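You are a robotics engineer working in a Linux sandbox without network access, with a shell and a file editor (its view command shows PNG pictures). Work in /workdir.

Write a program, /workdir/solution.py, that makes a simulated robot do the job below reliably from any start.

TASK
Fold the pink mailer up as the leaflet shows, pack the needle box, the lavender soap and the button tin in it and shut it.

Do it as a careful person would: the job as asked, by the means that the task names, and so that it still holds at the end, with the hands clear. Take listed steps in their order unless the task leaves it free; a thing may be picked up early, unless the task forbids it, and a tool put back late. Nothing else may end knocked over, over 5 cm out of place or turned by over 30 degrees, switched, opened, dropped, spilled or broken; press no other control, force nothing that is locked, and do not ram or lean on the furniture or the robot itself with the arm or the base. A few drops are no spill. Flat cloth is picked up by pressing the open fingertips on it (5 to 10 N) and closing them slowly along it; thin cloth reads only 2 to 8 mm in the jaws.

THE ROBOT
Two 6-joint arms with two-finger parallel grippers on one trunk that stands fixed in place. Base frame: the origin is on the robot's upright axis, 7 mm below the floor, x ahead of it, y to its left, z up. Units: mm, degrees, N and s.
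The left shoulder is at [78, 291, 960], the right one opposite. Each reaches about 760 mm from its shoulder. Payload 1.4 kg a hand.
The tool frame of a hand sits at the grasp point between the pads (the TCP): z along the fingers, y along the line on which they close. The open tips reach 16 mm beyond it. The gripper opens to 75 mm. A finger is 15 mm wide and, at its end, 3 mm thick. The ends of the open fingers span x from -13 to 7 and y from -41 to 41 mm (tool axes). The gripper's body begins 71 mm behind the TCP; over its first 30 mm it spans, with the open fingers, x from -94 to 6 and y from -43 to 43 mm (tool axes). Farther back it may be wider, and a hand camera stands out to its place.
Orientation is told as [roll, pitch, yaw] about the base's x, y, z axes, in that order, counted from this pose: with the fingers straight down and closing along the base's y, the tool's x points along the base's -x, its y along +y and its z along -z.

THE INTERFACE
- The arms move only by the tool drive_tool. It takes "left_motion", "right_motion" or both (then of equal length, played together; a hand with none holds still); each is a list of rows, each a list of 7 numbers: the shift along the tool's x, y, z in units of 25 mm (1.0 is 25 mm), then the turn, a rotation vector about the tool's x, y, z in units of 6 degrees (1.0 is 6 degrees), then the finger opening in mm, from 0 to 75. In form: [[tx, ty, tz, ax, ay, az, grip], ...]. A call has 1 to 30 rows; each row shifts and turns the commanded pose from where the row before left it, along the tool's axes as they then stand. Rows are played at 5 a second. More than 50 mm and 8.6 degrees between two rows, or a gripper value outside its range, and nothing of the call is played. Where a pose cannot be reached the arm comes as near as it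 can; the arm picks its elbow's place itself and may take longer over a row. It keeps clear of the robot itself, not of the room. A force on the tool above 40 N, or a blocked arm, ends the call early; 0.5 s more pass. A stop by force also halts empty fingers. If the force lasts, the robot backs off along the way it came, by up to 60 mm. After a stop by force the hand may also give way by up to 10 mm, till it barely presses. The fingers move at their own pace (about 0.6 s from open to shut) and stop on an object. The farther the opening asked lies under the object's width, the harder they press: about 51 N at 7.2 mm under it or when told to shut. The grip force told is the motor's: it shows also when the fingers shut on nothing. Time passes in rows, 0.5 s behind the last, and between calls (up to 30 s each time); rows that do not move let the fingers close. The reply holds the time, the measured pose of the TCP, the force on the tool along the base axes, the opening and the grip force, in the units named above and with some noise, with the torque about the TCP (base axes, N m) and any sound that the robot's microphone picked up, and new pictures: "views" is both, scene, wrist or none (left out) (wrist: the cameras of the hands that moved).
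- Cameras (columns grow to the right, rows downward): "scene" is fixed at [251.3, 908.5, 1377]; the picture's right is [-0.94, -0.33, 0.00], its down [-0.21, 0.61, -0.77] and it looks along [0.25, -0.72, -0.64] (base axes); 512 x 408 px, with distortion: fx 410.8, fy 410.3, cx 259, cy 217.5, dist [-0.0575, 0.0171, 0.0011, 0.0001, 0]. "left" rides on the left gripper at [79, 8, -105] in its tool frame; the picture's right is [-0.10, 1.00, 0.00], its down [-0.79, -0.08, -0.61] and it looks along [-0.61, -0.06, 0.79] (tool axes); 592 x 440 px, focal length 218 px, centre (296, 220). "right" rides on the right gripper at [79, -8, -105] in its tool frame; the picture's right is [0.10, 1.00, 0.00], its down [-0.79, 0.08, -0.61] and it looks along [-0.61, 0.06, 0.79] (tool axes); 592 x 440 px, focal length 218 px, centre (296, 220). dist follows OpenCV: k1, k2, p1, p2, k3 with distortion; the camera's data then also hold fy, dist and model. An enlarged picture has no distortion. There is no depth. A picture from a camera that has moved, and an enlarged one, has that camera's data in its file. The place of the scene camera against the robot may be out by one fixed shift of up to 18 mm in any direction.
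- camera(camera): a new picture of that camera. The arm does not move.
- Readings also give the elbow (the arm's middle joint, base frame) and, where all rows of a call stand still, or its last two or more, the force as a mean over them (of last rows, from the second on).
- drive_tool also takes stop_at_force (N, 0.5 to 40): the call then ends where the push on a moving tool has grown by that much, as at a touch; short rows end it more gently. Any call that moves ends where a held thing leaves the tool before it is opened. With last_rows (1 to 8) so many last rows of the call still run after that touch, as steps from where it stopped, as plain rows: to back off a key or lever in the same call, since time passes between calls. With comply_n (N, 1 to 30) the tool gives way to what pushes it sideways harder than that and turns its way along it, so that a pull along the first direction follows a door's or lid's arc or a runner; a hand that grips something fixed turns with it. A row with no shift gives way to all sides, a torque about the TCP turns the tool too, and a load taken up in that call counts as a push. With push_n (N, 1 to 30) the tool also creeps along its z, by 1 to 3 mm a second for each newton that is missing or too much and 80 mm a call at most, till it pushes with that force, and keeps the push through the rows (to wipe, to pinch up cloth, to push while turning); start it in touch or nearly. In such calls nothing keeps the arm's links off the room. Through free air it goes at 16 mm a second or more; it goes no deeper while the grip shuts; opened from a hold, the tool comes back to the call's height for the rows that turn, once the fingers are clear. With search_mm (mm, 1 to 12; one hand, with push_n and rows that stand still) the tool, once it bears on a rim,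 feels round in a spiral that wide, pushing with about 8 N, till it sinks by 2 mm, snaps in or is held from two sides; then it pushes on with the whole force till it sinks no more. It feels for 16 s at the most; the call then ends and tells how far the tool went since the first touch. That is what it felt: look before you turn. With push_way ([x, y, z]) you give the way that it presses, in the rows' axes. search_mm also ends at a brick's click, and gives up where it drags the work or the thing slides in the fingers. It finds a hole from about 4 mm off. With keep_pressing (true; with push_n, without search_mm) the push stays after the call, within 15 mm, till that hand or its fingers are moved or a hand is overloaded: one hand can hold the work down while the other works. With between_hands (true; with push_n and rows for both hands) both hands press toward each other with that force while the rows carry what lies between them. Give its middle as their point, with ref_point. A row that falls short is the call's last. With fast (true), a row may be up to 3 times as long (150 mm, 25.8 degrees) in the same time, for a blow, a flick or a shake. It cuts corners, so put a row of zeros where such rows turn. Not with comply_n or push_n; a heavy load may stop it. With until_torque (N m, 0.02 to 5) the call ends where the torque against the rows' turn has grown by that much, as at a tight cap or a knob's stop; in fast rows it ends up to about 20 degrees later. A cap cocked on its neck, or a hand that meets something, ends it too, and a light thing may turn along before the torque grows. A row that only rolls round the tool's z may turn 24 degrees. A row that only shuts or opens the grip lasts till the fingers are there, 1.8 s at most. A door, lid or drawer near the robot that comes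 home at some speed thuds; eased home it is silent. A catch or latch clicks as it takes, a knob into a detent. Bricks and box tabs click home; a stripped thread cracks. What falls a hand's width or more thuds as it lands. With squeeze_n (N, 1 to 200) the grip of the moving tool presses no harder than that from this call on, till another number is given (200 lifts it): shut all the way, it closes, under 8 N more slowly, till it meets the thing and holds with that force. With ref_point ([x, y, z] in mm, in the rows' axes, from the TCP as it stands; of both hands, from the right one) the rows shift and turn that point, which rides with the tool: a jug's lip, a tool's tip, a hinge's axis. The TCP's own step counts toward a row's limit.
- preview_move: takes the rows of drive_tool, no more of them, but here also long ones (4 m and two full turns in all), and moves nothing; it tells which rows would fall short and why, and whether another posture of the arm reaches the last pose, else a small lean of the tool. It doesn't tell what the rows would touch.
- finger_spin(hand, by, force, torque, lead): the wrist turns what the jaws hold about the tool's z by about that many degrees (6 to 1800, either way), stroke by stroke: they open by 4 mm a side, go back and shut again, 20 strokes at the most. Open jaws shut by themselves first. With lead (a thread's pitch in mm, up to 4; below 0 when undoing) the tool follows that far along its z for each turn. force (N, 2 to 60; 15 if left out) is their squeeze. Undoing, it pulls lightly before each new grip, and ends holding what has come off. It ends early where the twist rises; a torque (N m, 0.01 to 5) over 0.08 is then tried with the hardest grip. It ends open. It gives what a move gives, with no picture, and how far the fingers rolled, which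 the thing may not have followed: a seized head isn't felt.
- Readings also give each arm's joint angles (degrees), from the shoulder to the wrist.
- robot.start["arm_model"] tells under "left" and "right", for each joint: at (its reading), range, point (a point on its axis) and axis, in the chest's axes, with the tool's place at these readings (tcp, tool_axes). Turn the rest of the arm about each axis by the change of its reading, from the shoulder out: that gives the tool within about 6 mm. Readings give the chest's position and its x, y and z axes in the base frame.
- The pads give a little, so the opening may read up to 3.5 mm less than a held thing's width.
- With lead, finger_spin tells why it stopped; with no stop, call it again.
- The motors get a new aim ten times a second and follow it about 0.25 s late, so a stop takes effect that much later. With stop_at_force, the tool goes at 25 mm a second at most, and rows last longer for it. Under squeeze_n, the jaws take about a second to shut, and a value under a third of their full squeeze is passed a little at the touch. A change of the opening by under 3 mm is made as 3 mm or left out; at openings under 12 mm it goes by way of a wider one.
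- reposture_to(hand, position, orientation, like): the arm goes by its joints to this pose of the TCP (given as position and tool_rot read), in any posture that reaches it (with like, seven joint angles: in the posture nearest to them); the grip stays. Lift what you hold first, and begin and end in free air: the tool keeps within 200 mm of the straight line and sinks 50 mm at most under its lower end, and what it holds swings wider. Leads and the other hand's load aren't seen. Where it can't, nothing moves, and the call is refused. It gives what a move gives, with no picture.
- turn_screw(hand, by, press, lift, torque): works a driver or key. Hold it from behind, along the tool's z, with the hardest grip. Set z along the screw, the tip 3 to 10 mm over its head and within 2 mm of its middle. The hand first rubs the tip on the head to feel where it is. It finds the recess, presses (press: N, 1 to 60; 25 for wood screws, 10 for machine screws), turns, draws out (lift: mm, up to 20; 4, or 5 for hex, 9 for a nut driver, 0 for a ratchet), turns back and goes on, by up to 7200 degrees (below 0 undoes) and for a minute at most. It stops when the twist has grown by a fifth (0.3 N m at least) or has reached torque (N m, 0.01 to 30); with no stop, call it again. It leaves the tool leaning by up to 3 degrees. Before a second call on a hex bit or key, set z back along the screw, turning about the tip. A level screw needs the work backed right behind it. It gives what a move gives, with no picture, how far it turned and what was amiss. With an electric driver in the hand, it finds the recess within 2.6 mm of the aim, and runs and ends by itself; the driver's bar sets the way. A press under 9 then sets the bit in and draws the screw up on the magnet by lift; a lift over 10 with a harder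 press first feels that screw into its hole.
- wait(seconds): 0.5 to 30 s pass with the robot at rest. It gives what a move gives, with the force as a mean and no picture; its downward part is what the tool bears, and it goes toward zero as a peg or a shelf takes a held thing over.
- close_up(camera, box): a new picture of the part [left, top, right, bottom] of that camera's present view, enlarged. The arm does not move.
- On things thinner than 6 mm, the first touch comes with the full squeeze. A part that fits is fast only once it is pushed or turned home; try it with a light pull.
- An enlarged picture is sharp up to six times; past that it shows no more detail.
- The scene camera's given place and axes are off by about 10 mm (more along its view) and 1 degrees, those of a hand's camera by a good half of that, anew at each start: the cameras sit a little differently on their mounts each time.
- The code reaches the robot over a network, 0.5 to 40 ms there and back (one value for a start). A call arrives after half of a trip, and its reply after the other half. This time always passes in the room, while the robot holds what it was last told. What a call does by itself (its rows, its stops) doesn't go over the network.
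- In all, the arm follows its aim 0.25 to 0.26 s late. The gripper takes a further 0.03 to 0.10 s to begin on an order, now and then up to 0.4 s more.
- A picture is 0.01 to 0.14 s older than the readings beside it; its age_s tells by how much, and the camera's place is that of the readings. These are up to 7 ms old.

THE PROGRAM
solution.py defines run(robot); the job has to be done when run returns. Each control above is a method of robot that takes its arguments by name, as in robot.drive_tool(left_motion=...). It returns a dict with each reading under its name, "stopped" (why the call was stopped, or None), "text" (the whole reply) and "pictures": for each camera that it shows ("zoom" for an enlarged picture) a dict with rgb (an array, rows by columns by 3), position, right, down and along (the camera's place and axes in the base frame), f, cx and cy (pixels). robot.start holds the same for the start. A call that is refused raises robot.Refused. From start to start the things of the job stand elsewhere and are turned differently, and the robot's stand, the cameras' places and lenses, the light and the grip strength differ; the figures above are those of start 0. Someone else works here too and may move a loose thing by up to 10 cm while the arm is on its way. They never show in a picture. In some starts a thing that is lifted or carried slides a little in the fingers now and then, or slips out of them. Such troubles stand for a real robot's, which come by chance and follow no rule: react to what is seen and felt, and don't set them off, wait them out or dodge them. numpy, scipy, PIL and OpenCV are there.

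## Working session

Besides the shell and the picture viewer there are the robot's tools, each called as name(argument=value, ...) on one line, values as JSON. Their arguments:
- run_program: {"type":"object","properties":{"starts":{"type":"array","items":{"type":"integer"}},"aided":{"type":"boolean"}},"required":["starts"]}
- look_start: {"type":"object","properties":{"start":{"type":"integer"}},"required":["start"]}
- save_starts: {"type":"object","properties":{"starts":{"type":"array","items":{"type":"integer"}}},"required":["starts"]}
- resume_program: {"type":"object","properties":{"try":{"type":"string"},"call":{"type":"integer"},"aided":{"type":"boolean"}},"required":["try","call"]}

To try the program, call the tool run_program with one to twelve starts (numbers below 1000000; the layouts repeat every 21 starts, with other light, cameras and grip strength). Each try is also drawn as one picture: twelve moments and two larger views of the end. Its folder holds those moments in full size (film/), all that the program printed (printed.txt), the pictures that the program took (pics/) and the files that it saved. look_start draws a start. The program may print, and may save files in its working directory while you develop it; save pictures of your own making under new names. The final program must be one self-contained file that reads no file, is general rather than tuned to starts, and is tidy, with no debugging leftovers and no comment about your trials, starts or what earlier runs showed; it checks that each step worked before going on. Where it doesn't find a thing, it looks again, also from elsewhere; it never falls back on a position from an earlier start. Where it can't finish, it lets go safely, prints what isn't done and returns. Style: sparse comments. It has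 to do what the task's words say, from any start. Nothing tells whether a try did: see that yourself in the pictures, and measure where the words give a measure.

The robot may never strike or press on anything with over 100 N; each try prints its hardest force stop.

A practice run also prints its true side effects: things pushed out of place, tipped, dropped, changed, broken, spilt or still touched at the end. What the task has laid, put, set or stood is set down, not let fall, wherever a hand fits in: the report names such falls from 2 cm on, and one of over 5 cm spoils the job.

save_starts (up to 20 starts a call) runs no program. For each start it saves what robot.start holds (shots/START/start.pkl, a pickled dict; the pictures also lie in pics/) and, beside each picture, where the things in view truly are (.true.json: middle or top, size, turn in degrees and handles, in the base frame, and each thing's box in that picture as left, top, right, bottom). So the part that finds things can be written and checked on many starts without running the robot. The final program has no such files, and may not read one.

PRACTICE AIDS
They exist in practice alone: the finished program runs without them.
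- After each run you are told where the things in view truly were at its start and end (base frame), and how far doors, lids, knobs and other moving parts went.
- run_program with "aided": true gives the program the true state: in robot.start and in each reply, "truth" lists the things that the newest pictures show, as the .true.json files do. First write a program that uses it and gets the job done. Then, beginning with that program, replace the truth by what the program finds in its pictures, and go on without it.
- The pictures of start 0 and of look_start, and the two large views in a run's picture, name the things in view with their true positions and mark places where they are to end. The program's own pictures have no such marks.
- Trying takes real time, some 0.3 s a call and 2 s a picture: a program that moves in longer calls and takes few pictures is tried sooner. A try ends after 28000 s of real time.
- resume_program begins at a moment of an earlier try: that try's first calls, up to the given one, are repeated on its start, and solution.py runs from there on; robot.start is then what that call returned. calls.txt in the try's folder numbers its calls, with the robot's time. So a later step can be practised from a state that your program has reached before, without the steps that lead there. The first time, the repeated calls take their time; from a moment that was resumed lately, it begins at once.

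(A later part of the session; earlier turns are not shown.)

View /workdir/v/a.png

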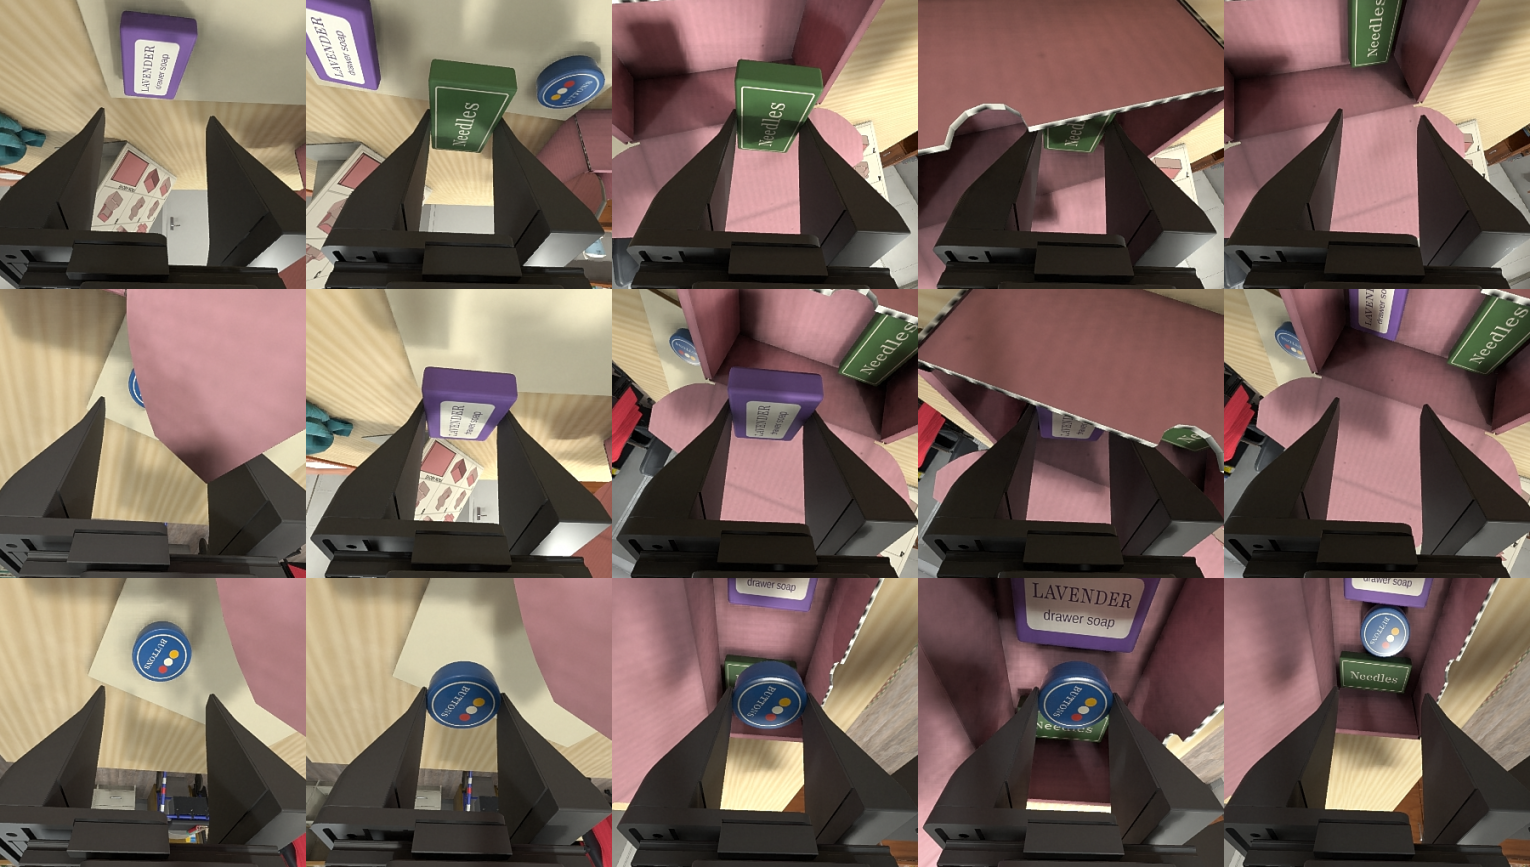

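```bash
cd /workdir && python3 - <<'EOF'
exec(open('exp/ed.py').read())
between('src/55_strokes.py','def carrying(','def forking(','''def carrying(shape, thing, yaw, foot, last_yaw, tilt=0 * Z):
    """A stroke that takes a thing by its sides, across a yaw, and sets it down turned and perhaps on an edge."""
    def lean(tools, up):
        return (angle_to(tools @ vec(sin(15), 0, cos(15)), -up) / 18) ** 2

    def point(place, across, up, grip, steady=900, **more):
        return dict(at=place, options=pinching(across, (-8, 0, 8)), shape=shape, grip=grip, steady=steady, step=14,
                    wish=lambda tools: lean(tools, up), touch=['floor', 'front', 'back'], **more)

    def hidden(tools):
        corners = thing.middle + thing.corners[::3 if thing.round else 1] @ thing.axes.T
        return np.any([shape.cast(corner, grasp + 54 * Z + tools @ EYE - corner) < 1 for corner in corners], 0)

    width, grasp = thing.size[1], vec(*thing.middle[:2], shape.table + BOARD + 3)
    across, change = heading(yaw + 90), turn(tilt) @ turn(Z * (last_yaw - yaw))
    foot, up = foot + width / 2 * sin(np.linalg.norm(tilt)) * Z, change @ Z
    return [dict(point(grasp + 54 * Z, across, Z, width + 20), wish=lambda tools: lean(tools, Z) + 18 * hidden(tools)),
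            point(grasp, across, Z, width + 20, 25),
            point(foot + 105 * up, change @ across, up, width, 25, turned=change, roll=360),
            point(foot + 4 * up, change @ across, up, width + 7)]


''')
between('src/70_job.py','    def find(','    def fold_tuck(','''    def find(self, thing):
        """Look for a thing where it was last, then in the mailer and farther afield."""
        around = [thing.middle + 140 * heading(angle) for angle in (125, -125, 0)]
        for place, slant in (thing.middle, 0.5), (self.mailer.centre, 0.3), *zip(around, (0.5, 0.9, 0.5)):
            if locate(thing, self.watch(place, slant)[:2], 150 + 1.5 * np.linalg.norm(place - thing.middle)):
                return
        raise Trouble(f'the {thing.name} is not to be seen')

    def pick_up(self, arm, thing, over, grasp):
        place, yaw = thing.middle, thing.yaw
        self.snap(arm, 'over')  # DEBUG
        if not locate(thing, [self.rig.view(arm)], 25) or not thing.round and abs(sin(thing.yaw - yaw)) > 0.15:
            raise Trouble(f'the {thing.name} is not where it was')
        print('  off', thing.middle - place, round(thing.yaw - yaw), end=' ')  # DEBUG
        self.rig.move(arm, dict(grasp, at=grasp['at'] + (thing.middle - place) * [1, 1, 0]))
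        self.rig.settle(arm)
        self.rig.move(arm, dict(grip=0, rows=7), dict(over, grip=0), squeeze_n=20)
        self.snap(arm, 'held', thing)  # DEBUG

    def carry(self, arm, thing, point):
        """Take a thing to a point; if there is no way, it is set down where it has got to."""
        for _ in range(4):
            thing.middle = vec(*arm.tip[:2], self.table.height + 12)
            if abs(arm.width + 1.5 - thing.size[1]) > 5:
                raise Trouble(f'the {thing.name} is not in the fingers')
            if np.linalg.norm(arm.aim[0] - point['at']) < 1:
                return
            arm.load = thing.size[0] / 2 + 8
            with contextlib.suppress(Trouble):
                self.approach(arm, dict(point, grip=0))
            arm.load = 0
        self.rig.move(arm, dict(at=thing.middle - 8 * Z, step=5), stop_at_force=10)
        raise Trouble(f'there is no way for the {thing.name}')

    def pack(self, thing):
        def recipe(mailer):
            foot, tilt = mailer.at(*thing.slot, CARD / 2), mailer.way(0, -thing.slot[0] / 3)
            return [carrying(mailer, thing, yaw, foot, mailer.yaw + flip + 90 * (not thing.round), tilt)
                    for yaw in (range(0, 180, 30) if thing.round else [thing.yaw]) for flip in (0, 180)], ()

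        self.find(thing)
        if not self.mailer.contains(thing.middle):
            self.table.target = thing
            arm, (over, grasp, above, down) = self.prepare(recipe, vec(400, -20, -90), 17)
            self.pick_up(arm, thing, over, grasp)
            self.carry(arm, thing, above)
            self.snap(arm, 'above', thing)  # DEBUG
            self.rig.move(arm, dict(down, at=0.75 * down['at'] + 0.25 * above['at'], grip=0))
            self.rig.settle(arm)
            self.rig.move(arm, dict(down, grip=0, step=6), dict(rows=2), dict(down, rows=4))
            self.rig.move(arm, dict(at=above['at'], step=14))
            self.snap(arm, 'after', thing)  # DEBUG
            thing.middle = self.mailer.at(*thing.slot, 10)
            if outline_of(thing, self.rig.view(arm), 30) is None:
                raise Trouble(f'the {thing.name} is not seen in the mailer')
        thing.packed = True
        self.look()

''')
sub('src/30_model.py','''    def placements(self):''','''    def contains(self, point):
        return (abs(self.local(point)) < [HALF_LENGTH, HALF_DEPTH, HEIGHT]).all()

    def placements(self):''')
sub('src/20_arm.py','''            for arm in (self.arms if stop else plans if hitch else ()):
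                arm.command, arm.unsure = arm.reading, True
                if 'left the tool' not in hitch:
                    arm.restart()
            if 'left the tool' in hitch:  # card slides in the fingers, too: whoever carries checks the grip
''','''            card_slid = 'left the tool' in hitch and not any(arm.load for arm in plans)
            for arm in (self.arms if stop else plans if hitch else ()):
                arm.command, arm.unsure = arm.reading, True
                if not card_slid:
                    arm.restart()
            if card_slid:
''')
EOF
grep -n "packed" src/*.py
```

```text
src/30_model.py:194:        self.middle, self.yaw, self.packed = None, 0.0, False
src/42_table.py:49:            if not thing.packed:
src/70_job.py:235:        thing.packed = True
src/70_job.py:314:            if not thing.packed:
```

```bash
cd /workdir && python3 - <<'EOF'
exec(open('exp/ed.py').read())
sub('src/70_job.py',"            self.table.target = thing\n","")
sub('src/42_table.py',"box_distance(points, thing.middle, thing.size / 2, thing.axes)","thing.distance(points)")
between('src/42_table.py','def box_distance','def cells','')
sub('src/10_base.py','def attitude(','''def box_distance(points, middle, half):
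    return np.linalg.norm(np.maximum(abs(points - middle) - half, 0), axis=-1)


def attitude(''')
sub('src/30_model.py','''        return turn(Z * self.yaw)


def things_to_pack''','''        return turn(Z * self.yaw)

    def distance(self, points):
        spots = (points - self.middle) @ self.axes
        if self.round:
            spots = np.linalg.norm(spots[..., :2], axis=-1, keepdims=True) * X + spots * Z
        return box_distance(spots, 0, self.size / 2)


def things_to_pack''')
sub('exp/lays.py',"box_distance(g,c,vec(65,145,9),turn(Z*by))","box_distance((g-c)@turn(Z*by),0,vec(65,145,9))")
sub('exp/sim.py',"locate=lambda *a:True","locate=outline_of=lambda *a:True\nJob.carry=lambda H,arm,thing,p:(setattr(arm,'load',50),H.approach(arm,dict(p,grip=0)),setattr(arm,'load',0))")
between('exp/dbg.py',"    if thing and thing.name in T and","Hands.snap=",'''    if thing and thing.name in T:
        t=T[thing.name];m=S.mailer()
        if tag=='after': print('put',m.local(vec(*t['centre'])).round(),round((t['yaw']-m.yaw)%180-90),t['tilt'],end=' ')
        else: print(tag,((to_own(H,t['centre'])-arm.tip)@arm.pose[1]).round(),end=' ')
''')
EOF
./build.sh; grep -h "seen\|calibrate" runs/08[3-9]*/log.txt | sed 's/.*calibrate/c/' | tr '\n' ' '; ls runs/08*/survey*.views | tr '\n' ' '
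cat > /tmp/a.py <<'EOF'
exec(open('/workdir/exp/looks.py').read())
import multiprocessing
def one(n):
    r=_R();r.start=pickle.load(open(f'/workdir/shots/{n}/start.pkl','rb'));rig=Rig(r);P=r.start['pictures']
    V=[View(P['scene'],rig)]+[View(P[a.side],rig,a) for a in rig.arms];t=truth_of(n)['pink mailer'];m,s=find_blank(V,USUAL_TABLE)
    return f"{n}:{s:.2f} {np.hypot(*(m.centre-t['centre'])[:2]):.0f} {wrap(m.yaw-t['yaw']):.0f} |"
with multiprocessing.get_context('fork').Pool(2) as P: print(*P.map(one,sorted(int(x) for x in os.listdir('/workdir/shots'))))
EOF
OMP_NUM_THREADS=1 python3 /tmp/a.py
```

```text
   seen 0.89 c 0.62 0.82 c 0.61 0.84    seen 0.87 c 0.67 0.90 c 0.69 0.89    seen 0.86 c 0.52 0.93 c 0.61 0.87    seen 0.89 c 0.56 0.82 c 0.65 0.83    seen 0.87 c 0.70 0.91 c 0.74 0.91    seen 0.88 c 0.42 0.94 c 0.67 0.87    seen 0.91 c 0.49 0.94 c 0.66 0.81    seen 0.9 c 0.60 0.90 c 0.64 0.86    seen 0.87 c 0.68 0.90 c 0.72 0.91    seen 0.86 c 0.51 0.93 c 0.63 0.86    seen 0.93 c 0.67 0.88 c 0.60 0.89    seen 0.87 c 0.60 0.91 c 0.74 0.87    seen 0.91 c 0.47 0.93 c 0.58 0.80 runs/083_start10/survey0030.views runs/083_start10/survey0176.views runs/083_start16/survey0029.views runs/083_start16/survey0167.views runs/083_start2/survey0031.views runs/083_start2/survey0124.views runs/085_start10/survey0030.views runs/085_start10/survey0133.views runs/085_start16/survey0029.views runs/085_start16/survey0087.views runs/085_start18/survey0029.views runs/085_start18/survey0104.views runs/085_start8/survey0031.views runs/085_start8/survey0104.views runs/088_start0/survey0030.views runs/088_start0/survey0090.views runs/088_start16/survey0029.views runs/088_start16/survey0086.views runs/088_start2/survey0039.views runs/088_start2/survey0101.views runs/088_start4/survey0031.views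 runs/088_start4/survey0079.views runs/088_start5/survey0032.views runs/088_start5/survey0093.views runs/088_start8/survey0030.views runs/088_start8/survey0102.views 0:0.77 39 -1 | 1:0.85 4 1 | 2:0.77 40 3 | 3:0.78 31 -1 | 4:0.91 8 -2 | 5:0.80 34 -1 | 6:0.89 11 -1 | 7:0.75 14 0 | 8:0.81 19 0 | 9:0.75 25 1 | 10:0.78 25 1 | 11:0.81 24 -2 | 12:0.79 15 1 | 13:0.86 3 0 | 14:0.88 14 0 | 15:0.87 6 -1 | 16:0.78 31 0 | 17:0.65 1 0 | 18:0.74 41 0 | 19:0.71 24 3 |
```

save_starts(starts=[20,21,22,23,24,25,26,27,28,29,30,31,32,33,34,35,36,37,38,39])

```text
shots/20: start.pkl, pics/000_scene.true.json, pics/000_right.true.json, pics/000_left.true.json
shots/21: start.pkl, pics/000_scene.true.json, pics/000_right.true.json, pics/000_left.true.json
shots/22: start.pkl, pics/000_scene.true.json, pics/000_right.true.json, pics/000_left.true.json
shots/23: start.pkl, pics/000_scene.true.json, pics/000_right.true.json, pics/000_left.true.json
shots/24: start.pkl, pics/000_scene.true.json, pics/000_right.true.json, pics/000_left.true.json
shots/25: start.pkl, pics/000_scene.true.json, pics/000_right.true.json, pics/000_left.true.json
shots/26: start.pkl, pics/000_scene.true.json, pics/000_right.true.json, pics/000_left.true.json
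shots/27: start.pkl, pics/000_scene.true.json, pics/000_right.true.json, pics/000_left.true.json
shots/28: start.pkl, pics/000_scene.true.json, pics/000_right.true.json, pics/000_left.true.json
shots/29: start.pkl, pics/000_scene.true.json, pics/000_right.true.json, pics/000_left.true.json
shots/30: start.pkl, pics/000_scene.true.json, pics/000_right.true.json, pics/000_left.true.json
shots/31: start.pkl, pics/000_scene.true.json, pics/000_right.true.json, pics/000_left.true.json
shots/32: start.pkl, pics/000_scene.true.json, pics/000_right.true.json, pics/000_left.true.json
shots/33: start.pkl, pics/000_scene.true.json, pics/000_right.true.json, pics/000_left.true.json
shots/34: start.pkl, pics/000_scene.true.json, pics/000_right.true.json, pics/000_left.true.json
shots/35: start.pkl, pics/000_scene.true.json, pics/000_right.true.json, pics/000_left.true.json
shots/36: start.pkl, pics/000_scene.true.json, pics/000_right.true.json, pics/000_left.true.json
shots/37: start.pkl, pics/000_scene.true.json, pics/000_right.true.json, pics/000_left.true.json
shots/38: start.pkl, pics/000_scene.true.json, pics/000_right.true.json, pics/000_left.true.json
shots/39: start.pkl, pics/000_scene.true.json, pics/000_right.true.json, pics/000_left.true.json
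```

```bash
cd /workdir && cat > /tmp/a.py <<'EOF'
exec(open('/workdir/exp/looks.py').read())
import multiprocessing
def one(n):
    r=_R();r.start=pickle.load(open(f'/workdir/shots/{n}/start.pkl','rb'));rig=Rig(r);P=r.start['pictures']
    V=[View(P['scene'],rig)]+[View(P[a.side],rig,a) for a in rig.arms];t=truth_of(n)['pink mailer'];m,s=find_blank(V,USUAL_TABLE)
    return f"{n}:{s:.2f} {np.hypot(*(m.centre-t['centre'])[:2]):.0f} {wrap(m.yaw-t['yaw']):.0f} z{t['centre'][2]} |"
with multiprocessing.get_context('fork').Pool(2) as P: print(*P.map(one,range(20,40)))
for n in range(21): print(n,[[int(x) for x in (*t['centre'][:2],t['yaw'])] for k in(n,n+21) if k<40 for t in [truth_of(k)['pink mailer']]],end=' ')
print()
def cal(f):
    d=os.path.dirname(f);n=int(f[-10:-6]);s=int(d.split('start')[1]);r=_R();r.start=pickle.load(open(f'/workdir/shots/{s}/start.pkl','rb'));rig=Rig(r);H=thaw(rig,load_state(rig,f'{d}/{n}.state'))
    V=load_views(rig,f);V=V[:9] if n<50 else V[:19];old=H.mailer.state[:4].copy();off=[a.offsets.copy() for a in rig.arms];m=H.mailer.moved(*H.mailer.pose+[25,-25,3]);m.state[2]=742
    res=calibrate(rig,V,m);return f'{s}/{n} {res[0]:.2f} {res[1]:.2f} {m.state[:4]-old} {max(abs(a.offsets-o).max() for a,o in zip(rig.arms,off)):.1f} bias {H.truth[1]}'
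with multiprocessing.get_context('fork').Pool(2) as P: print(*P.map(cal,sorted(glob.glob('/workdir/runs/088*/survey*.views'))),sep='\n')
EOF
OMP_NUM_THREADS=1 python3 /tmp/a.py
```

```text
20:0.88 9 0 z738.0 | 21:0.76 8 -4 z738.0 | 22:0.82 15 1 z737.0 | 23:0.79 11 0 z749.0 | 24:0.84 9 -1 z745.0 | 25:0.74 5 -2 z741.0 | 26:0.83 17 -1 z733.0 | 27:0.82 35 -1 z742.0 | 28:0.84 24 0 z745.0 | 29:0.73 19 0 z748.0 | 30:0.84 14 1 z750.0 | 31:0.76 29 -2 z739.0 | 32:0.85 25 1 z743.0 | 33:0.76 18 4 z748.0 | 34:0.81 16 0 z737.0 | 35:0.84 6 0 z746.0 | 36:0.81 16 2 z748.0 | 37:0.84 15 0 z733.0 | 38:0.76 15 0 z742.0 | 39:0.88 11 0 z738.0 |
0 [[424, 273, -23], [424, 273, -23]] 1 [[431, 182, -70], [431, 182, -70]] 2 [[360, 378, -66], [360, 378, -66]] 3 [[438, 219, -35], [438, 219, -35]] 4 [[402, 229, -148], [402, 229, -148]] 5 [[447, 288, -128], [447, 288, -128]] 6 [[423, 362, -53], [423, 362, -53]] 7 [[356, 199, -69], [356, 199, -69]] 8 [[448, 91, -105], [448, 91, -105]] 9 [[438, -27, -31], [438, -27, -31]] 10 [[462, 71, -97], [462, 71, -97]] 11 [[363, 178, -151], [363, 178, -151]] 12 [[401, 77, -139], [401, 77, -139]] 13 [[427, 121, -63], [427, 121, -63]] 14 [[331, 326, -72], [331, 326, -72]] 15 [[299, 142, -65], [299, 142, -65]] 16 [[457, 249, 156], [457, 249, 156]] 17 [[473, 138, -36], [473, 138, -36]] 18 [[460, 276, -99], [460, 276, -99]] 19 [[446, 123, -93]] 20 [[463, 57, -96]] 
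0/30 0.56 0.85 [-0.9 -1.2 -0.3  0.1] 0.1 bias [-0.2  1.7 -0.3]
0/90 0.66 0.88 [ 0.1 -0.4 -0.9 -0. ] 0.2 bias [-3.9  5.5  0.6]
16/29 0.66 0.82 [-0.7 -1.9 -0.4  0.1] 0.4 bias [-3.9 -0.5  0.7]
16/86 0.72 0.85 [-0.4 -2.1  0.8 -0. ] 0.3 bias [-3.2 -2.6  0.2]
2/39 0.47 0.85 [-0.2 -1.6  0.6 -0.1] 0.2 bias [-0.2  3.8  0.9]
2/101 0.65 0.87 [-0.2 -1.4  0.3 -0.1] 0.2 bias [-1.8  5.2  2.2]
4/31 0.71 0.90 [-0.6 -0.7 -0.1  0.3] 0.2 bias [ 2.7  0.6 -1.8]
4/79 0.70 0.89 [-0.3 -0.5 -1.3  0.1] 0.2 bias [ 1.   2.1 -0.7]
5/32 0.54 0.82 [-2.9 -0.3 -0.5  0.2] 0.4 bias [-4.4 -1.6 -1.2]
5/93 0.72 0.82 [-2.1  0.1  0.   0.2] 0.2 bias [-8.8  2.5  0.7]
8/30 0.52 0.87 [-1.1  0.1  0.2  0.1] 0.2 bias [-8.2  0.1 -3. ]
8/102 0.62 0.82 [-0.6 -0.2  0.2  0. ] 0.2 bias [-15.3   2.8  -1.5]
```

```bash
cd /workdir && python3 - <<'EOF'
exec(open('exp/ed.py').read())
between('src/70_job.py','def set_up(',None,'''def set_up(rig, count, blank=None):
    """Survey the place round the flat blank with some pictures from each hand; returns the job."""
    for _ in range(3):
        try:
            blank = blank or discover(rig)
            return Job(rig, blank, survey(rig, blank, things_to_pack(), count))
        except Trouble as trouble:
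            blank, last = None, trouble
            print('TROUBLE', trouble)  # DEBUG
    raise last


def run(robot):
    rig, job = Rig(robot), None
    try:
        job = set_up(rig, 4)
        job.note_survey()  # DEBUG
        job.bring_near()
        job = set_up(rig, 9, job.mailer)
        job.note_survey()  # DEBUG
        job.work()
        print('The mailer is folded, packed and shut.')
    except (Trouble, robot.Refused) as trouble:
        print(f'Stopped: {trouble}. Not done:', ', '.join(job.undone()) if job else 'the whole job')
    if job:
        job.finish()
''')
sub('src/70_job.py','''    def start_lid(self):''','''    def bring_near(self):
        """Push the flat blank to where both hands reach it."""
        self.attempt(self.arrange, lid_prying, crosswise(self.mailer), EASY - 6)
        for arm in self.rig.arms:
            self.park(arm)

    def start_lid(self):''')
between('src/70_job.py','    def recover(','def lid_prying','''    def undone(self):
        return (['folding the mailer up'] * (not (self.mailer.rolled(1) and self.mailer.rolled(-1)))
                + [f'packing the {thing.name}' for thing in self.table.things if not thing.packed] + ['shutting the mailer'])

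    def work(self):
        attempts = collections.Counter()
        while task := next(self.to_do(), None):
            self.failures = attempts[task]
            attempts[task] += 1
            if self.failures > 3:
                raise Trouble(f'{task[0].__name__} keeps failing')
            print('>>', task[0].__name__, *[getattr(x, 'name', x) for x in task[1:]], end=' ')  # DEBUG
            self.attempt(*task)


''')
open('src/60_work.py','a').write('''
    def recover(self):
        """Ease both hands off whatever they touch."""
        self.holder = None
        for arm in self.rig.arms:
            with contextlib.suppress(Trouble):
                tip, axes = arm.pose
                self.rig.move(arm, dict(at=tip, push=0 * Z, spot=0 * Z, grip=min(arm.width + 14, 75), rows=4),
                              dict(at=tip + 10 * Z - 45 * axes[:, 2], step=10))

    def attempt(self, step, *arguments):
        """Do a step; after trouble, free the hands and see how things stand."""
        for _ in range(3):
            try:
                return step(*arguments)
            except Trouble as trouble:
                print('TROUBLE', trouble)  # DEBUG
                self.recover()
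                step, arguments, last = self.look, (), trouble
        raise last

    def finish(self):
        for arm in self.rig.arms:
            with contextlib.suppress(Trouble):
                self.let_go()
                self.park(arm)
''')
sub('src/50_survey.py','def survey(','''def discover(rig):
    """Find the flat blank, from more places if need be."""
    views = [rig.view(), *map(rig.view, rig.arms)]
    rig.move_together({arm: by_joints(arm, PARKED[arm.side]) for arm in rig.arms})
    for arm in None, *rig.arms:
        views += tour(rig, arm, lookouts(arm, vec(420, arm.tip[1] / 2, USUAL_TABLE), 3)) if arm else [rig.view()]
        blank, seen = find_blank(views, USUAL_TABLE)
        if seen > 0.55:
            return blank
    raise Trouble('the mailer is not to be seen')


def survey(''')
between('src/50_survey.py',"    print('   calibrate","    Table(views, blank, things)\n    for x",'''    error, seen = calibrate(rig, views, blank)
    print('   calibrate %.2f %.2f' % (error, seen))  # DEBUG
    for arm, q in zip(rig.arms, postures):
        arm.aim = chain(arm.side, q + arm.offsets)[:2]
    if error > 1.3 or seen < 0.6:
        raise Trouble('the pictures of the mailer do not agree')
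''')
sub('src/20_arm.py',"        self.robot = robot\n","        self.robot = robot\n        self.robot = robot if isinstance(robot, Spy) else Spy(robot)  # DEBUG\n")
between('exp/dbg.py','def fresh(','def plan_of','')
open('exp/full.py','w').write('''for n in 'roll_side','tuck_in': loud(n)
run=logged(run)
''')
EOF
./build.sh exp/full.py; OMP_NUM_THREADS=1 python3 exp/walk.py 1 3 5 6 7 9 2>&1 | tail -20
```

```text
3 565s cpu 46 shifts 4 ROLL_SIDE1:AN INNER WALL DOES NOT GO DOWN
1 543s cpu 46 shifts 3 fold_earf1=28 ROLL_SIDE1:AN INNER WALL DOES NOT GO DOWN
5 500s cpu 24 shifts 2 ROLL_SIDE1:AN INNER WALL DOES NOT GO DOWN
6 606s cpu 37 shifts 5 ROLL_SIDE1:AN INNER WALL DOES NOT GO DOWN
9 481s cpu 21 shifts 1 ROLL_SIDE1:AN INNER WALL DOES NOT GO DOWN
7 581s cpu 42 shifts 4 fold_earf1=29 ROLL_SIDE1:AN INNER WALL DOES NOT GO DOWN
```

```bash
cd /workdir && echo "Arm.tip=property(lambda a:a.aim[0])" >> exp/sim.py; OMP_NUM_THREADS=1 python3 exp/walk.py 2>&1 | tail -22
```

```text
0 1148s cpu 74 shifts 7 tuck_in=36
1 1144s cpu 74 shifts 6 fold_earf1=28 START_SIDE-:THE RIGHT HAND DOES NOT REACH [381. 189. 769.]
2 1223s cpu 50 shifts 8 packn=40
3 1226s cpu 69 shifts 8
4 1105s cpu 43 shifts 4
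5 1154s cpu 34 shifts 6
6 1241s cpu 60 shifts 9
7 1219s cpu 66 shifts 8 fold_earf1=29 packl=29
9 1113s cpu 37 shifts 4 fold_wing-=28
8 1146s cpu 56 shifts 5
10 1148s cpu 50 shifts 7
11 1146s cpu 59 shifts 5
12 1119s cpu 39 shifts 4
13 1006s cpu 41 shifts 3
15 1284s cpu 65 shifts 13 fold_back=54 tuck_in=36
14 1497s cpu 122 shifts 19 fold_earb1=28 fold_earb-=31
16 1180s cpu 45 shifts 6
17 1249s cpu 49 shifts 10 tuck_in=37
18 1230s cpu 54 shifts 9
19 1121s cpu 26 shifts 6
```

```bash
cd /workdir
./build.sh exp/full.py
```

```text
(no output)
```

run_program(starts=[1,3,6,7,9,10,11,12,13,14,15,17], aided=true)

```text
start 1: the program crashed; ended at 0 s after 0 calls; force stops 0; side effects: none; picture: runs/093_start1/film.png
truly, at the start (base frame, mm): pink mailer middle [431.0, 182.0, 750.0], turned -70.0 degrees; needle box middle [375.0, -245.0, 764.0], turned 26.0 degrees; pink mailer inside top [435.0, 183.0, 751.0], turned -70.0 degrees; lavender soap middle [340.0, -157.0, 765.0], turned 17.0 degrees; button tin middle [411.0, -333.0, 765.0], turned 22.0 degrees; pink mailer front wall middle [344.0, 150.0, 750.0], turned to 0.0 degrees (shut 90.0, open 0.0); pink mailer right front ear middle [386.0, 37.0, 750.0], turned to -0.0 degrees (shut 90.0, open 0.0); narrow cream board middle [375.0, -245.0, 752.0], turned 22.0 degrees; pink mailer left front ear middle [304.0, 263.0, 750.0], turned to -0.0 degrees (shut 90.0, open 0.0); pink mailer right outer wall middle [477.0, 55.0, 750.0], turned to -0.0 degrees (shut 90.0, open 0.0); pink mailer right wall top middle [491.0, 17.0, 750.0], turned to 0.0 degrees (shut 90.0, open 0.0); pink mailer right inner wall middle [504.0, -20.0, 750.0], turned to 0.0 degrees (shut 90.0, open 0.0); pink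 mailer left outer wall middle [385.0, 309.0, 750.0], turned to -0.0 degrees (shut 90.0, open 0.0); pink mailer back wall middle [519.0, 213.0, 750.0], turned to -0.0 degrees (shut 90.0, open 0.0); pink mailer right back ear middle [558.0, 100.0, 750.0], turned to 0.0 degrees (shut 90.0, open 0.0); pink mailer left wall top middle [372.0, 346.0, 750.0], turned to 0.0 degrees (shut 90.0, open 0.0)
truly, at the end (base frame, mm): pink mailer middle [431.0, 182.0, 750.0], turned -70.0 degrees; needle box middle [375.0, -245.0, 764.0], turned 26.0 degrees; pink mailer inside top [435.0, 183.0, 751.0], turned -70.0 degrees; lavender soap middle [340.0, -157.0, 765.0], turned 17.0 degrees; button tin middle [411.0, -333.0, 765.0], turned 22.0 degrees; pink mailer front wall middle [344.0, 150.0, 750.0], turned to 0.0 degrees (shut 90.0, open 0.0); pink mailer right front ear middle [386.0, 37.0, 750.0], turned to -0.0 degrees (shut 90.0, open 0.0); narrow cream board middle [375.0, -245.0, 752.0], turned 22.0 degrees; pink mailer left front ear middle [304.0, 263.0, 750.0], turned to -0.0 degrees (shut 90.0, open 0.0); pink mailer right outer wall middle [477.0, 55.0, 750.0], turned to -0.0 degrees (shut 90.0, open 0.0); pink mailer right wall top middle [491.0, 17.0, 750.0], turned to 0.0 degrees (shut 90.0, open 0.0); pink mailer right inner wall middle [504.0, -20.0, 750.0], turned to 0.0 degrees (shut 90.0, open 0.0); pink mailer left outer wall middle [385.0, 309.0, 750.0], turned to -0.0 degrees (shut 90.0, open 0.0); pink mailer back wall middle [519.0, 213.0, 750.0], turned to -0.0 degrees (shut 90.0, open 0.0); pink mailer right back ear middle [558.0, 100.0, 750.0], turned to 0.0 degrees (shut 90.0, open 0.0); pink mailer left wall top middle [372.0, 346.0, 750.0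], turned to 0.0 degrees (shut 90.0, open 0.0)
truly, parts that move: pink mailer front wall turns from 90 (shut) to 0 (open) degrees: 0 at the start, 0 to 0 on the way, 0 at the end; pink mailer right front ear turns from 90 (shut) to 0 (open) degrees: -0 at the start, -0 to -0 on the way, -0 at the end; pink mailer left front ear turns from 90 (shut) to 0 (open) degrees: -0 at the start, -0 to -0 on the way, -0 at the end; pink mailer right outer wall turns from 90 (shut) to 0 (open) degrees: -0 at the start, -0 to -0 on the way, -0 at the end; pink mailer right wall top turns from 90 (shut) to 0 (open) degrees: 0 at the start, 0 to 0 on the way, 0 at the end; pink mailer right inner wall turns from 90 (shut) to 0 (open) degrees: 0 at the start, 0 to 0 on the way, 0 at the end; pink mailer left outer wall turns from 90 (shut) to 0 (open) degrees: -0 at the start, -0 to -0 on the way, -0 at the end; pink mailer back wall turns from 90 (shut) to 0 (open) degrees: -0 at the start, -0 to -0 on the way, -0 at the end
Traceback (most recent call last):
  File "solution.py", line 2278, in <module>
    for n in 'roll_side','tuck_in': loud(n)
                                    ^^^^
NameError: name 'loud' is not defined. Did you mean: 'round'?

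start 3: the program crashed; ended at 0 s after 0 calls; force stops 0; side effects: none; picture: runs/093_start3/film.png
truly, at the start (base frame, mm): pink mailer middle [438.0, 219.0, 732.0], turned -35.0 degrees; needle box middle [556.0, -175.0, 746.0], turned -98.0 degrees; pink mailer inside top [440.0, 222.0, 733.0], turned -35.0 degrees; lavender soap middle [649.0, -195.0, 747.0], turned -107.0 degrees; button tin middle [464.0, -155.0, 747.0], turned -102.0 degrees; pink mailer front wall middle [385.0, 143.0, 732.0], turned to 0.0 degrees (shut 90.0, open 0.0); pink mailer left front ear middle [287.0, 212.0, 732.0], turned to -0.0 degrees (shut 90.0, open 0.0); pink mailer left outer wall middle [327.0, 296.0, 732.0], turned to -0.0 degrees (shut 90.0, open 0.0); pink mailer right front ear middle [485.0, 75.0, 732.0], turned to -0.0 degrees (shut 90.0, open 0.0); pink mailer left wall top middle [294.0, 318.0, 732.0], turned to 0.0 degrees (shut 90.0, open 0.0); pink mailer left inner wall middle [262.0, 341.0, 732.0], turned to 0.0 degrees (shut 90.0, open 0.0); pink mailer right outer wall middle [549.0, 142.0, 732.0], turned to -0.0 degrees (shut 90.0, open 0.0); pink mailer back wall middle [491.0, 296.0, 732.0], turned to -0.0 degrees (shut 90.0, open 0.0); pink mailer left back ear middle [391.0, 363.0, 732.0], turned to 0.0 degrees (shut 90.0, open 0.0); pink mailer right wall top middle [582.0, 120.0, 732.0], turned to 0.0 degrees (shut 90.0, open 0.0); pink mailer right back ear middle [589.0, 226.0, 732.0], turned to 0.0 degrees (shut 90.0, open 0.0)
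truly, at the end (base frame, mm): pink mailer middle [438.0, 219.0, 732.0], turned -35.0 degrees; needle box middle [556.0, -175.0, 746.0], turned -98.0 degrees; pink mailer inside top [440.0, 222.0, 733.0], turned -35.0 degrees; lavender soap middle [649.0, -195.0, 747.0], turned -107.0 degrees; button tin middle [464.0, -155.0, 747.0], turned -102.0 degrees; pink mailer front wall middle [385.0, 143.0, 732.0], turned to 0.0 degrees (shut 90.0, open 0.0); pink mailer left front ear middle [287.0, 212.0, 732.0], turned to -0.0 degrees (shut 90.0, open 0.0); pink mailer left outer wall middle [327.0, 296.0, 732.0], turned to -0.0 degrees (shut 90.0, open 0.0); pink mailer right front ear middle [485.0, 75.0, 732.0], turned to -0.0 degrees (shut 90.0, open 0.0); pink mailer left wall top middle [294.0, 318.0, 732.0], turned to 0.0 degrees (shut 90.0, open 0.0); pink mailer left inner wall middle [262.0, 341.0, 732.0], turned to 0.0 degrees (shut 90.0, open 0.0); pink mailer right outer wall middle [549.0, 142.0, 732.0], turned to -0.0 degrees (shut 90.0, open 0.0); pink mailer back wall middle [491.0, 296.0, 732.0], turned to -0.0 degrees (shut 90.0, open 0.0); pink mailer left back ear middle [391.0, 363.0, 732.0], turned to 0.0 degrees (shut 90.0, open 0.0); pink mailer right wall top middle [582.0, 120.0, 732.0], turned to 0.0 degrees (shut 90.0, open 0.0); pink mailer right back ear middle [589.0, 226.0, 732.0], turned to 0.0 degrees (shut 90.0, open 0.0)
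truly, parts that move: pink mailer front wall turns from 90 (shut) to 0 (open) degrees: 0 at the start, 0 to 0 on the way, 0 at the end; pink mailer left front ear turns from 90 (shut) to 0 (open) degrees: -0 at the start, -0 to -0 on the way, -0 at the end; pink mailer left outer wall turns from 90 (shut) to 0 (open) degrees: -0 at the start, -0 to -0 on the way, -0 at the end; pink mailer right front ear turns from 90 (shut) to 0 (open) degrees: -0 at the start, -0 to -0 on the way, -0 at the end; pink mailer left wall top turns from 90 (shut) to 0 (open) degrees: 0 at the start, 0 to 0 on the way, 0 at the end; pink mailer left inner wall turns from 90 (shut) to 0 (open) degrees: 0 at the start, 0 to 0 on the way, 0 at the end; pink mailer right outer wall turns from 90 (shut) to 0 (open) degrees: -0 at the start, -0 to -0 on the way, -0 at the end; pink mailer back wall turns from 90 (shut) to 0 (open) degrees: -0 at the start, -0 to -0 on the way, -0 at the end
Traceback (most recent call last):
  File "solution.py", line 2278, in <module>
    for n in 'roll_side','tuck_in': loud(n)
                                    ^^^^
NameError: name 'loud' is not defined. Did you mean: 'round'?

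start 6: the program crashed; ended at 0 s after 0 calls; force stops 0; side effects: none; picture: runs/093_start6/film.png
truly, at the start (base frame, mm): pink mailer middle [423.0, 362.0, 743.0], turned -53.0 degrees; needle box middle [594.0, -40.0, 757.0], turned -168.0 degrees; pink mailer inside top [426.0, 364.0, 744.0], turned -53.0 degrees; lavender soap middle [608.0, -134.0, 758.0], turned -177.0 degrees; button tin middle [580.0, 54.0, 758.0], turned -172.0 degrees; pink mailer front wall middle [349.0, 306.0, 743.0], turned to 0.0 degrees (shut 90.0, open 0.0); pink mailer right front ear middle [422.0, 211.0, 743.0], turned to -0.0 degrees (shut 90.0, open 0.0); pink mailer left front ear middle [277.0, 402.0, 743.0], turned to -0.0 degrees (shut 90.0, open 0.0); pink mailer right outer wall middle [504.0, 254.0, 743.0], turned to -0.0 degrees (shut 90.0, open 0.0); pink mailer right wall top middle [528.0, 222.0, 743.0], turned to 0.0 degrees (shut 90.0, open 0.0); pink mailer right inner wall middle [552.0, 191.0, 743.0], turned to 0.0 degrees (shut 90.0, open 0.0); pink mailer left outer wall middle [341.0, 469.0, 743.0], turned to -0.0 degrees (shut 90.0, open 0.0); pink mailer back wall middle [497.0, 418.0, 743.0], turned to -0.0 degrees (shut 90.0, open 0.0); pink mailer right back ear middle [568.0, 321.0, 743.0], turned to 0.0 degrees (shut 90.0, open 0.0); pink mailer left wall top middle [317.0, 501.0, 743.0], turned to 0.0 degrees (shut 90.0, open 0.0); pink mailer left back ear middle [423.0, 513.0, 743.0], turned to 0.0 degrees (shut 90.0, open 0.0)
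truly, at the end (base frame, mm): pink mailer middle [423.0, 362.0, 743.0], turned -53.0 degrees; needle box middle [594.0, -40.0, 757.0], turned -168.0 degrees; pink mailer inside top [426.0, 364.0, 744.0], turned -53.0 degrees; lavender soap middle [608.0, -134.0, 758.0], turned -177.0 degrees; button tin middle [580.0, 54.0, 758.0], turned -172.0 degrees; pink mailer front wall middle [349.0, 306.0, 743.0], turned to 0.0 degrees (shut 90.0, open 0.0); pink mailer right front ear middle [422.0, 211.0, 743.0], turned to -0.0 degrees (shut 90.0, open 0.0); pink mailer left front ear middle [277.0, 402.0, 743.0], turned to -0.0 degrees (shut 90.0, open 0.0); pink mailer right outer wall middle [504.0, 254.0, 743.0], turned to -0.0 degrees (shut 90.0, open 0.0); pink mailer right wall top middle [528.0, 222.0, 743.0], turned to 0.0 degrees (shut 90.0, open 0.0); pink mailer right inner wall middle [552.0, 191.0, 743.0], turned to 0.0 degrees (shut 90.0, open 0.0); pink mailer left outer wall middle [341.0, 469.0, 743.0], turned to -0.0 degrees (shut 90.0, open 0.0); pink mailer back wall middle [497.0, 418.0, 743.0], turned to -0.0 degrees (shut 90.0, open 0.0); pink mailer right back ear middle [568.0, 321.0, 743.0], turned to 0.0 degrees (shut 90.0, open 0.0); pink mailer left wall top middle [317.0, 501.0, 743.0], turned to 0.0 degrees (shut 90.0, open 0.0); pink mailer left back ear middle [423.0, 513.0, 743.0], turned to 0.0 degrees (shut 90.0, open 0.0)
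truly, parts that move: pink mailer front wall turns from 90 (shut) to 0 (open) degrees: 0 at the start, 0 to 0 on the way, 0 at the end; pink mailer right front ear turns from 90 (shut) to 0 (open) degrees: -0 at the start, -0 to -0 on the way, -0 at the end; pink mailer left front ear turns from 90 (shut) to 0 (open) degrees: -0 at the start, -0 to -0 on the way, -0 at the end; pink mailer right outer wall turns from 90 (shut) to 0 (open) degrees: -0 at the start, -0 to -0 on the way, -0 at the end; pink mailer right wall top turns from 90 (shut) to 0 (open) degrees: 0 at the start, 0 to 0 on the way, 0 at the end; pink mailer right inner wall turns from 90 (shut) to 0 (open) degrees: 0 at the start, 0 to 0 on the way, 0 at the end; pink mailer left outer wall turns from 90 (shut) to 0 (open) degrees: -0 at the start, -0 to -0 on the way, -0 at the end; pink mailer back wall turns from 90 (shut) to 0 (open) degrees: -0 at the start, -0 to -0 on the way, -0 at the end
Traceback (most recent call last):
  File "solution.py", line 2278, in <module>
    for n in 'roll_side','tuck_in': loud(n)
                                    ^^^^
NameError: name 'loud' is not defined. Did you mean: 'round'?

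start 7: the program crashed; ended at 0 s after 0 calls; force stops 0; side effects: none; picture: runs/093_start7/film.png
truly, at the start (base frame, mm): pink mailer middle [356.0, 199.0, 740.0], turned -69.0 degrees; needle box middle [564.0, -96.0, 754.0], turned -50.0 degrees; pink mailer inside top [360.0, 201.0, 741.0], turned -69.0 degrees; lavender soap middle [641.0, -39.0, 755.0], turned -59.0 degrees; button tin middle [488.0, -152.0, 755.0], turned -54.0 degrees; pink mailer front wall middle [269.0, 166.0, 740.0], turned to 0.0 degrees (shut 90.0, open 0.0); pink mailer right front ear middle [313.0, 54.0, 740.0], turned to -0.0 degrees (shut 90.0, open 0.0); pink mailer right outer wall middle [404.0, 73.0, 740.0], turned to -0.0 degrees (shut 90.0, open 0.0); pink mailer left front ear middle [227.0, 278.0, 740.0], turned to -0.0 degrees (shut 90.0, open 0.0); pink mailer right wall top middle [419.0, 36.0, 740.0], turned to 0.0 degrees (shut 90.0, open 0.0); pink mailer back wall middle [443.0, 233.0, 740.0], turned to -0.0 degrees (shut 90.0, open 0.0); pink mailer left outer wall middle [307.0, 325.0, 740.0], turned to -0.0 degrees (shut 90.0, open 0.0); pink mailer right back ear middle [484.0, 120.0, 740.0], turned to 0.0 degrees (shut 90.0, open 0.0); pink mailer right inner wall middle [433.0, -1.0, 740.0], turned to 0.0 degrees (shut 90.0, open 0.0); pink mailer left wall top middle [293.0, 362.0, 740.0], turned to 0.0 degrees (shut 90.0, open 0.0); pink mailer left back ear middle [398.0, 344.0, 740.0], turned to 0.0 degrees (shut 90.0, open 0.0)
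truly, at the end (base frame, mm): pink mailer middle [356.0, 199.0, 740.0], turned -69.0 degrees; needle box middle [564.0, -96.0, 754.0], turned -50.0 degrees; pink mailer inside top [360.0, 201.0, 741.0], turned -69.0 degrees; lavender soap middle [641.0, -39.0, 755.0], turned -59.0 degrees; button tin middle [488.0, -152.0, 755.0], turned -54.0 degrees; pink mailer front wall middle [269.0, 166.0, 740.0], turned to 0.0 degrees (shut 90.0, open 0.0); pink mailer right front ear middle [313.0, 54.0, 740.0], turned to -0.0 degrees (shut 90.0, open 0.0); pink mailer right outer wall middle [404.0, 73.0, 740.0], turned to -0.0 degrees (shut 90.0, open 0.0); pink mailer left front ear middle [227.0, 278.0, 740.0], turned to -0.0 degrees (shut 90.0, open 0.0); pink mailer right wall top middle [419.0, 36.0, 740.0], turned to 0.0 degrees (shut 90.0, open 0.0); pink mailer back wall middle [443.0, 233.0, 740.0], turned to -0.0 degrees (shut 90.0, open 0.0); pink mailer left outer wall middle [307.0, 325.0, 740.0], turned to -0.0 degrees (shut 90.0, open 0.0); pink mailer right back ear middle [484.0, 120.0, 740.0], turned to 0.0 degrees (shut 90.0, open 0.0); pink mailer right inner wall middle [433.0, -1.0, 740.0], turned to 0.0 degrees (shut 90.0, open 0.0); pink mailer left wall top middle [293.0, 362.0, 740.0], turned to 0.0 degrees (shut 90.0, open 0.0); pink mailer left back ear middle [398.0, 344.0, 740.0], turned to 0.0 degrees (shut 90.0, open 0.0)
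truly, parts that move: pink mailer front wall turns from 90 (shut) to 0 (open) degrees: 0 at the start, 0 to 0 on the way, 0 at the end; pink mailer right front ear turns from 90 (shut) to 0 (open) degrees: -0 at the start, -0 to -0 on the way, -0 at the end; pink mailer right outer wall turns from 90 (shut) to 0 (open) degrees: -0 at the start, -0 to -0 on the way, -0 at the end; pink mailer left front ear turns from 90 (shut) to 0 (open) degrees: -0 at the start, -0 to -0 on the way, -0 at the end; pink mailer right wall top turns from 90 (shut) to 0 (open) degrees: 0 at the start, 0 to 0 on the way, 0 at the end; pink mailer back wall turns from 90 (shut) to 0 (open) degrees: -0 at the start, -0 to -0 on the way, -0 at the end; pink mailer left outer wall turns from 90 (shut) to 0 (open) degrees: -0 at the start, -0 to -0 on the way, -0 at the end; pink mailer right back ear turns from 90 (shut) to 0 (open) degrees: 0 at the start, 0 to 0 on the way, 0 at the end
Traceback (most recent call last):
  File "solution.py", line 2278, in <module>
    for n in 'roll_side','tuck_in': loud(n)
                                    ^^^^
NameError: name 'loud' is not defined. Did you mean: 'round'?

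start 9: the program crashed; ended at 0 s after 0 calls; force stops 0; side effects: none; picture: runs/093_start9/film.png
truly, at the start (base frame, mm): pink mailer middle [438.0, -27.0, 732.0], turned -31.0 degrees; needle box middle [362.0, -337.0, 746.0], turned 101.0 degrees; pink mailer inside top [440.0, -24.0, 733.0], turned -31.0 degrees; lavender soap middle [268.0, -349.0, 747.0], turned 92.0 degrees; button tin middle [457.0, -325.0, 747.0], turned 97.0 degrees; narrow cream board middle [362.0, -337.0, 734.0], turned 97.0 degrees; pink mailer left front ear middle [287.0, -43.0, 732.0], turned to -0.0 degrees (shut 90.0, open 0.0); pink mailer left wall top middle [288.0, 64.0, 732.0], turned to 0.0 degrees (shut 90.0, open 0.0); pink mailer left outer wall middle [322.0, 43.0, 732.0], turned to -0.0 degrees (shut 90.0, open 0.0); pink mailer left inner wall middle [255.0, 84.0, 732.0], turned to 0.0 degrees (shut 90.0, open 0.0); pink mailer front wall middle [389.0, -107.0, 732.0], turned to 0.0 degrees (shut 90.0, open 0.0); pink mailer left back ear middle [383.0, 113.0, 732.0], turned to 0.0 degrees (shut 90.0, open 0.0); pink mailer right front ear middle [493.0, -168.0, 732.0], turned to -0.0 degrees (shut 90.0, open 0.0); pink mailer back wall middle [486.0, 52.0, 732.0], turned to -0.0 degrees (shut 90.0, open 0.0); pink mailer left lid wing middle [436.0, 189.0, 732.0], turned to 0.0 degrees (shut 90.0, open 0.0); pink mailer right outer wall middle [553.0, -98.0, 732.0], turned to -0.0 degrees (shut 90.0, open 0.0)
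truly, at the end (base frame, mm): pink mailer middle [438.0, -27.0, 732.0], turned -31.0 degrees; needle box middle [362.0, -337.0, 746.0], turned 101.0 degrees; pink mailer inside top [440.0, -24.0, 733.0], turned -31.0 degrees; lavender soap middle [268.0, -349.0, 747.0], turned 92.0 degrees; button tin middle [457.0, -325.0, 747.0], turned 97.0 degrees; narrow cream board middle [362.0, -337.0, 734.0], turned 97.0 degrees; pink mailer left front ear middle [287.0, -43.0, 732.0], turned to -0.0 degrees (shut 90.0, open 0.0); pink mailer left wall top middle [288.0, 64.0, 732.0], turned to 0.0 degrees (shut 90.0, open 0.0); pink mailer left outer wall middle [322.0, 43.0, 732.0], turned to -0.0 degrees (shut 90.0, open 0.0); pink mailer left inner wall middle [255.0, 84.0, 732.0], turned to 0.0 degrees (shut 90.0, open 0.0); pink mailer front wall middle [389.0, -107.0, 732.0], turned to 0.0 degrees (shut 90.0, open 0.0); pink mailer left back ear middle [383.0, 113.0, 732.0], turned to 0.0 degrees (shut 90.0, open 0.0); pink mailer right front ear middle [493.0, -168.0, 732.0], turned to -0.0 degrees (shut 90.0, open 0.0); pink mailer back wall middle [486.0, 52.0, 732.0], turned to -0.0 degrees (shut 90.0, open 0.0); pink mailer left lid wing middle [436.0, 189.0, 732.0], turned to 0.0 degrees (shut 90.0, open 0.0); pink mailer right outer wall middle [553.0, -98.0, 732.0], turned to -0.0 degrees (shut 90.0, open 0.0)
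truly, parts that move: pink mailer left front ear turns from 90 (shut) to 0 (open) degrees: -0 at the start, -0 to -0 on the way, -0 at the end; pink mailer left wall top turns from 90 (shut) to 0 (open) degrees: 0 at the start, 0 to 0 on the way, 0 at the end; pink mailer left outer wall turns from 90 (shut) to 0 (open) degrees: -0 at the start, -0 to -0 on the way, -0 at the end; pink mailer left inner wall turns from 90 (shut) to 0 (open) degrees: 0 at the start, 0 to 0 on the way, 0 at the end; pink mailer front wall turns from 90 (shut) to 0 (open) degrees: 0 at the start, 0 to 0 on the way, 0 at the end; pink mailer left back ear turns from 90 (shut) to 0 (open) degrees: 0 at the start, 0 to 0 on the way, 0 at the end; pink mailer right front ear turns from 90 (shut) to 0 (open) degrees: -0 at the start, -0 to -0 on the way, -0 at the end; pink mailer back wall turns from 90 (shut) to 0 (open) degrees: -0 at the start, -0 to -0 on the way, -0 at the end
Traceback (most recent call last):
  File "solution.py", line 2278, in <module>
    for n in 'roll_side','tuck_in': loud(n)
                                    ^^^^
NameError: name 'loud' is not defined. Did you mean: 'round'?

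start 10: the program crashed; ended at 0 s after 0 calls; force stops 0; side effects: none; picture: runs/093_start10/film.png
truly, at the start (base frame, mm): pink mailer middle [462.0, 71.0, 737.0], turned -97.0 degrees; needle box middle [512.0, -295.0, 752.0], turned -106.0 degrees; pink mailer inside top [465.0, 70.0, 739.0], turned -97.0 degrees; lavender soap middle [601.0, -326.0, 752.0], turned -115.0 degrees; button tin middle [422.0, -263.0, 752.0], turned -110.0 degrees; pink mailer right front ear middle [355.0, -37.0, 737.0], turned to -0.0 degrees (shut 90.0, open 0.0); pink mailer front wall middle [370.0, 83.0, 737.0], turned to 0.0 degrees (shut 90.0, open 0.0); pink mailer right inner wall middle [434.0, -142.0, 737.0], turned to 0.0 degrees (shut 90.0, open 0.0); pink mailer right wall top middle [439.0, -103.0, 737.0], turned to 0.0 degrees (shut 90.0, open 0.0); narrow cream board middle [512.0, -295.0, 740.0], turned -110.0 degrees; pink mailer right outer wall middle [444.0, -63.0, 737.0], turned to -0.0 degrees (shut 90.0, open 0.0); pink mailer left front ear middle [386.0, 202.0, 737.0], turned to -0.0 degrees (shut 90.0, open 0.0); pink mailer left outer wall middle [479.0, 204.0, 737.0], turned to -0.0 degrees (shut 90.0, open 0.0); pink mailer right back ear middle [537.0, -60.0, 737.0], turned to 0.0 degrees (shut 90.0, open 0.0); pink mailer back wall middle [554.0, 59.0, 737.0], turned to -0.0 degrees (shut 90.0, open 0.0); pink mailer left wall top middle [484.0, 244.0, 737.0], turned to 0.0 degrees (shut 90.0, open 0.0)
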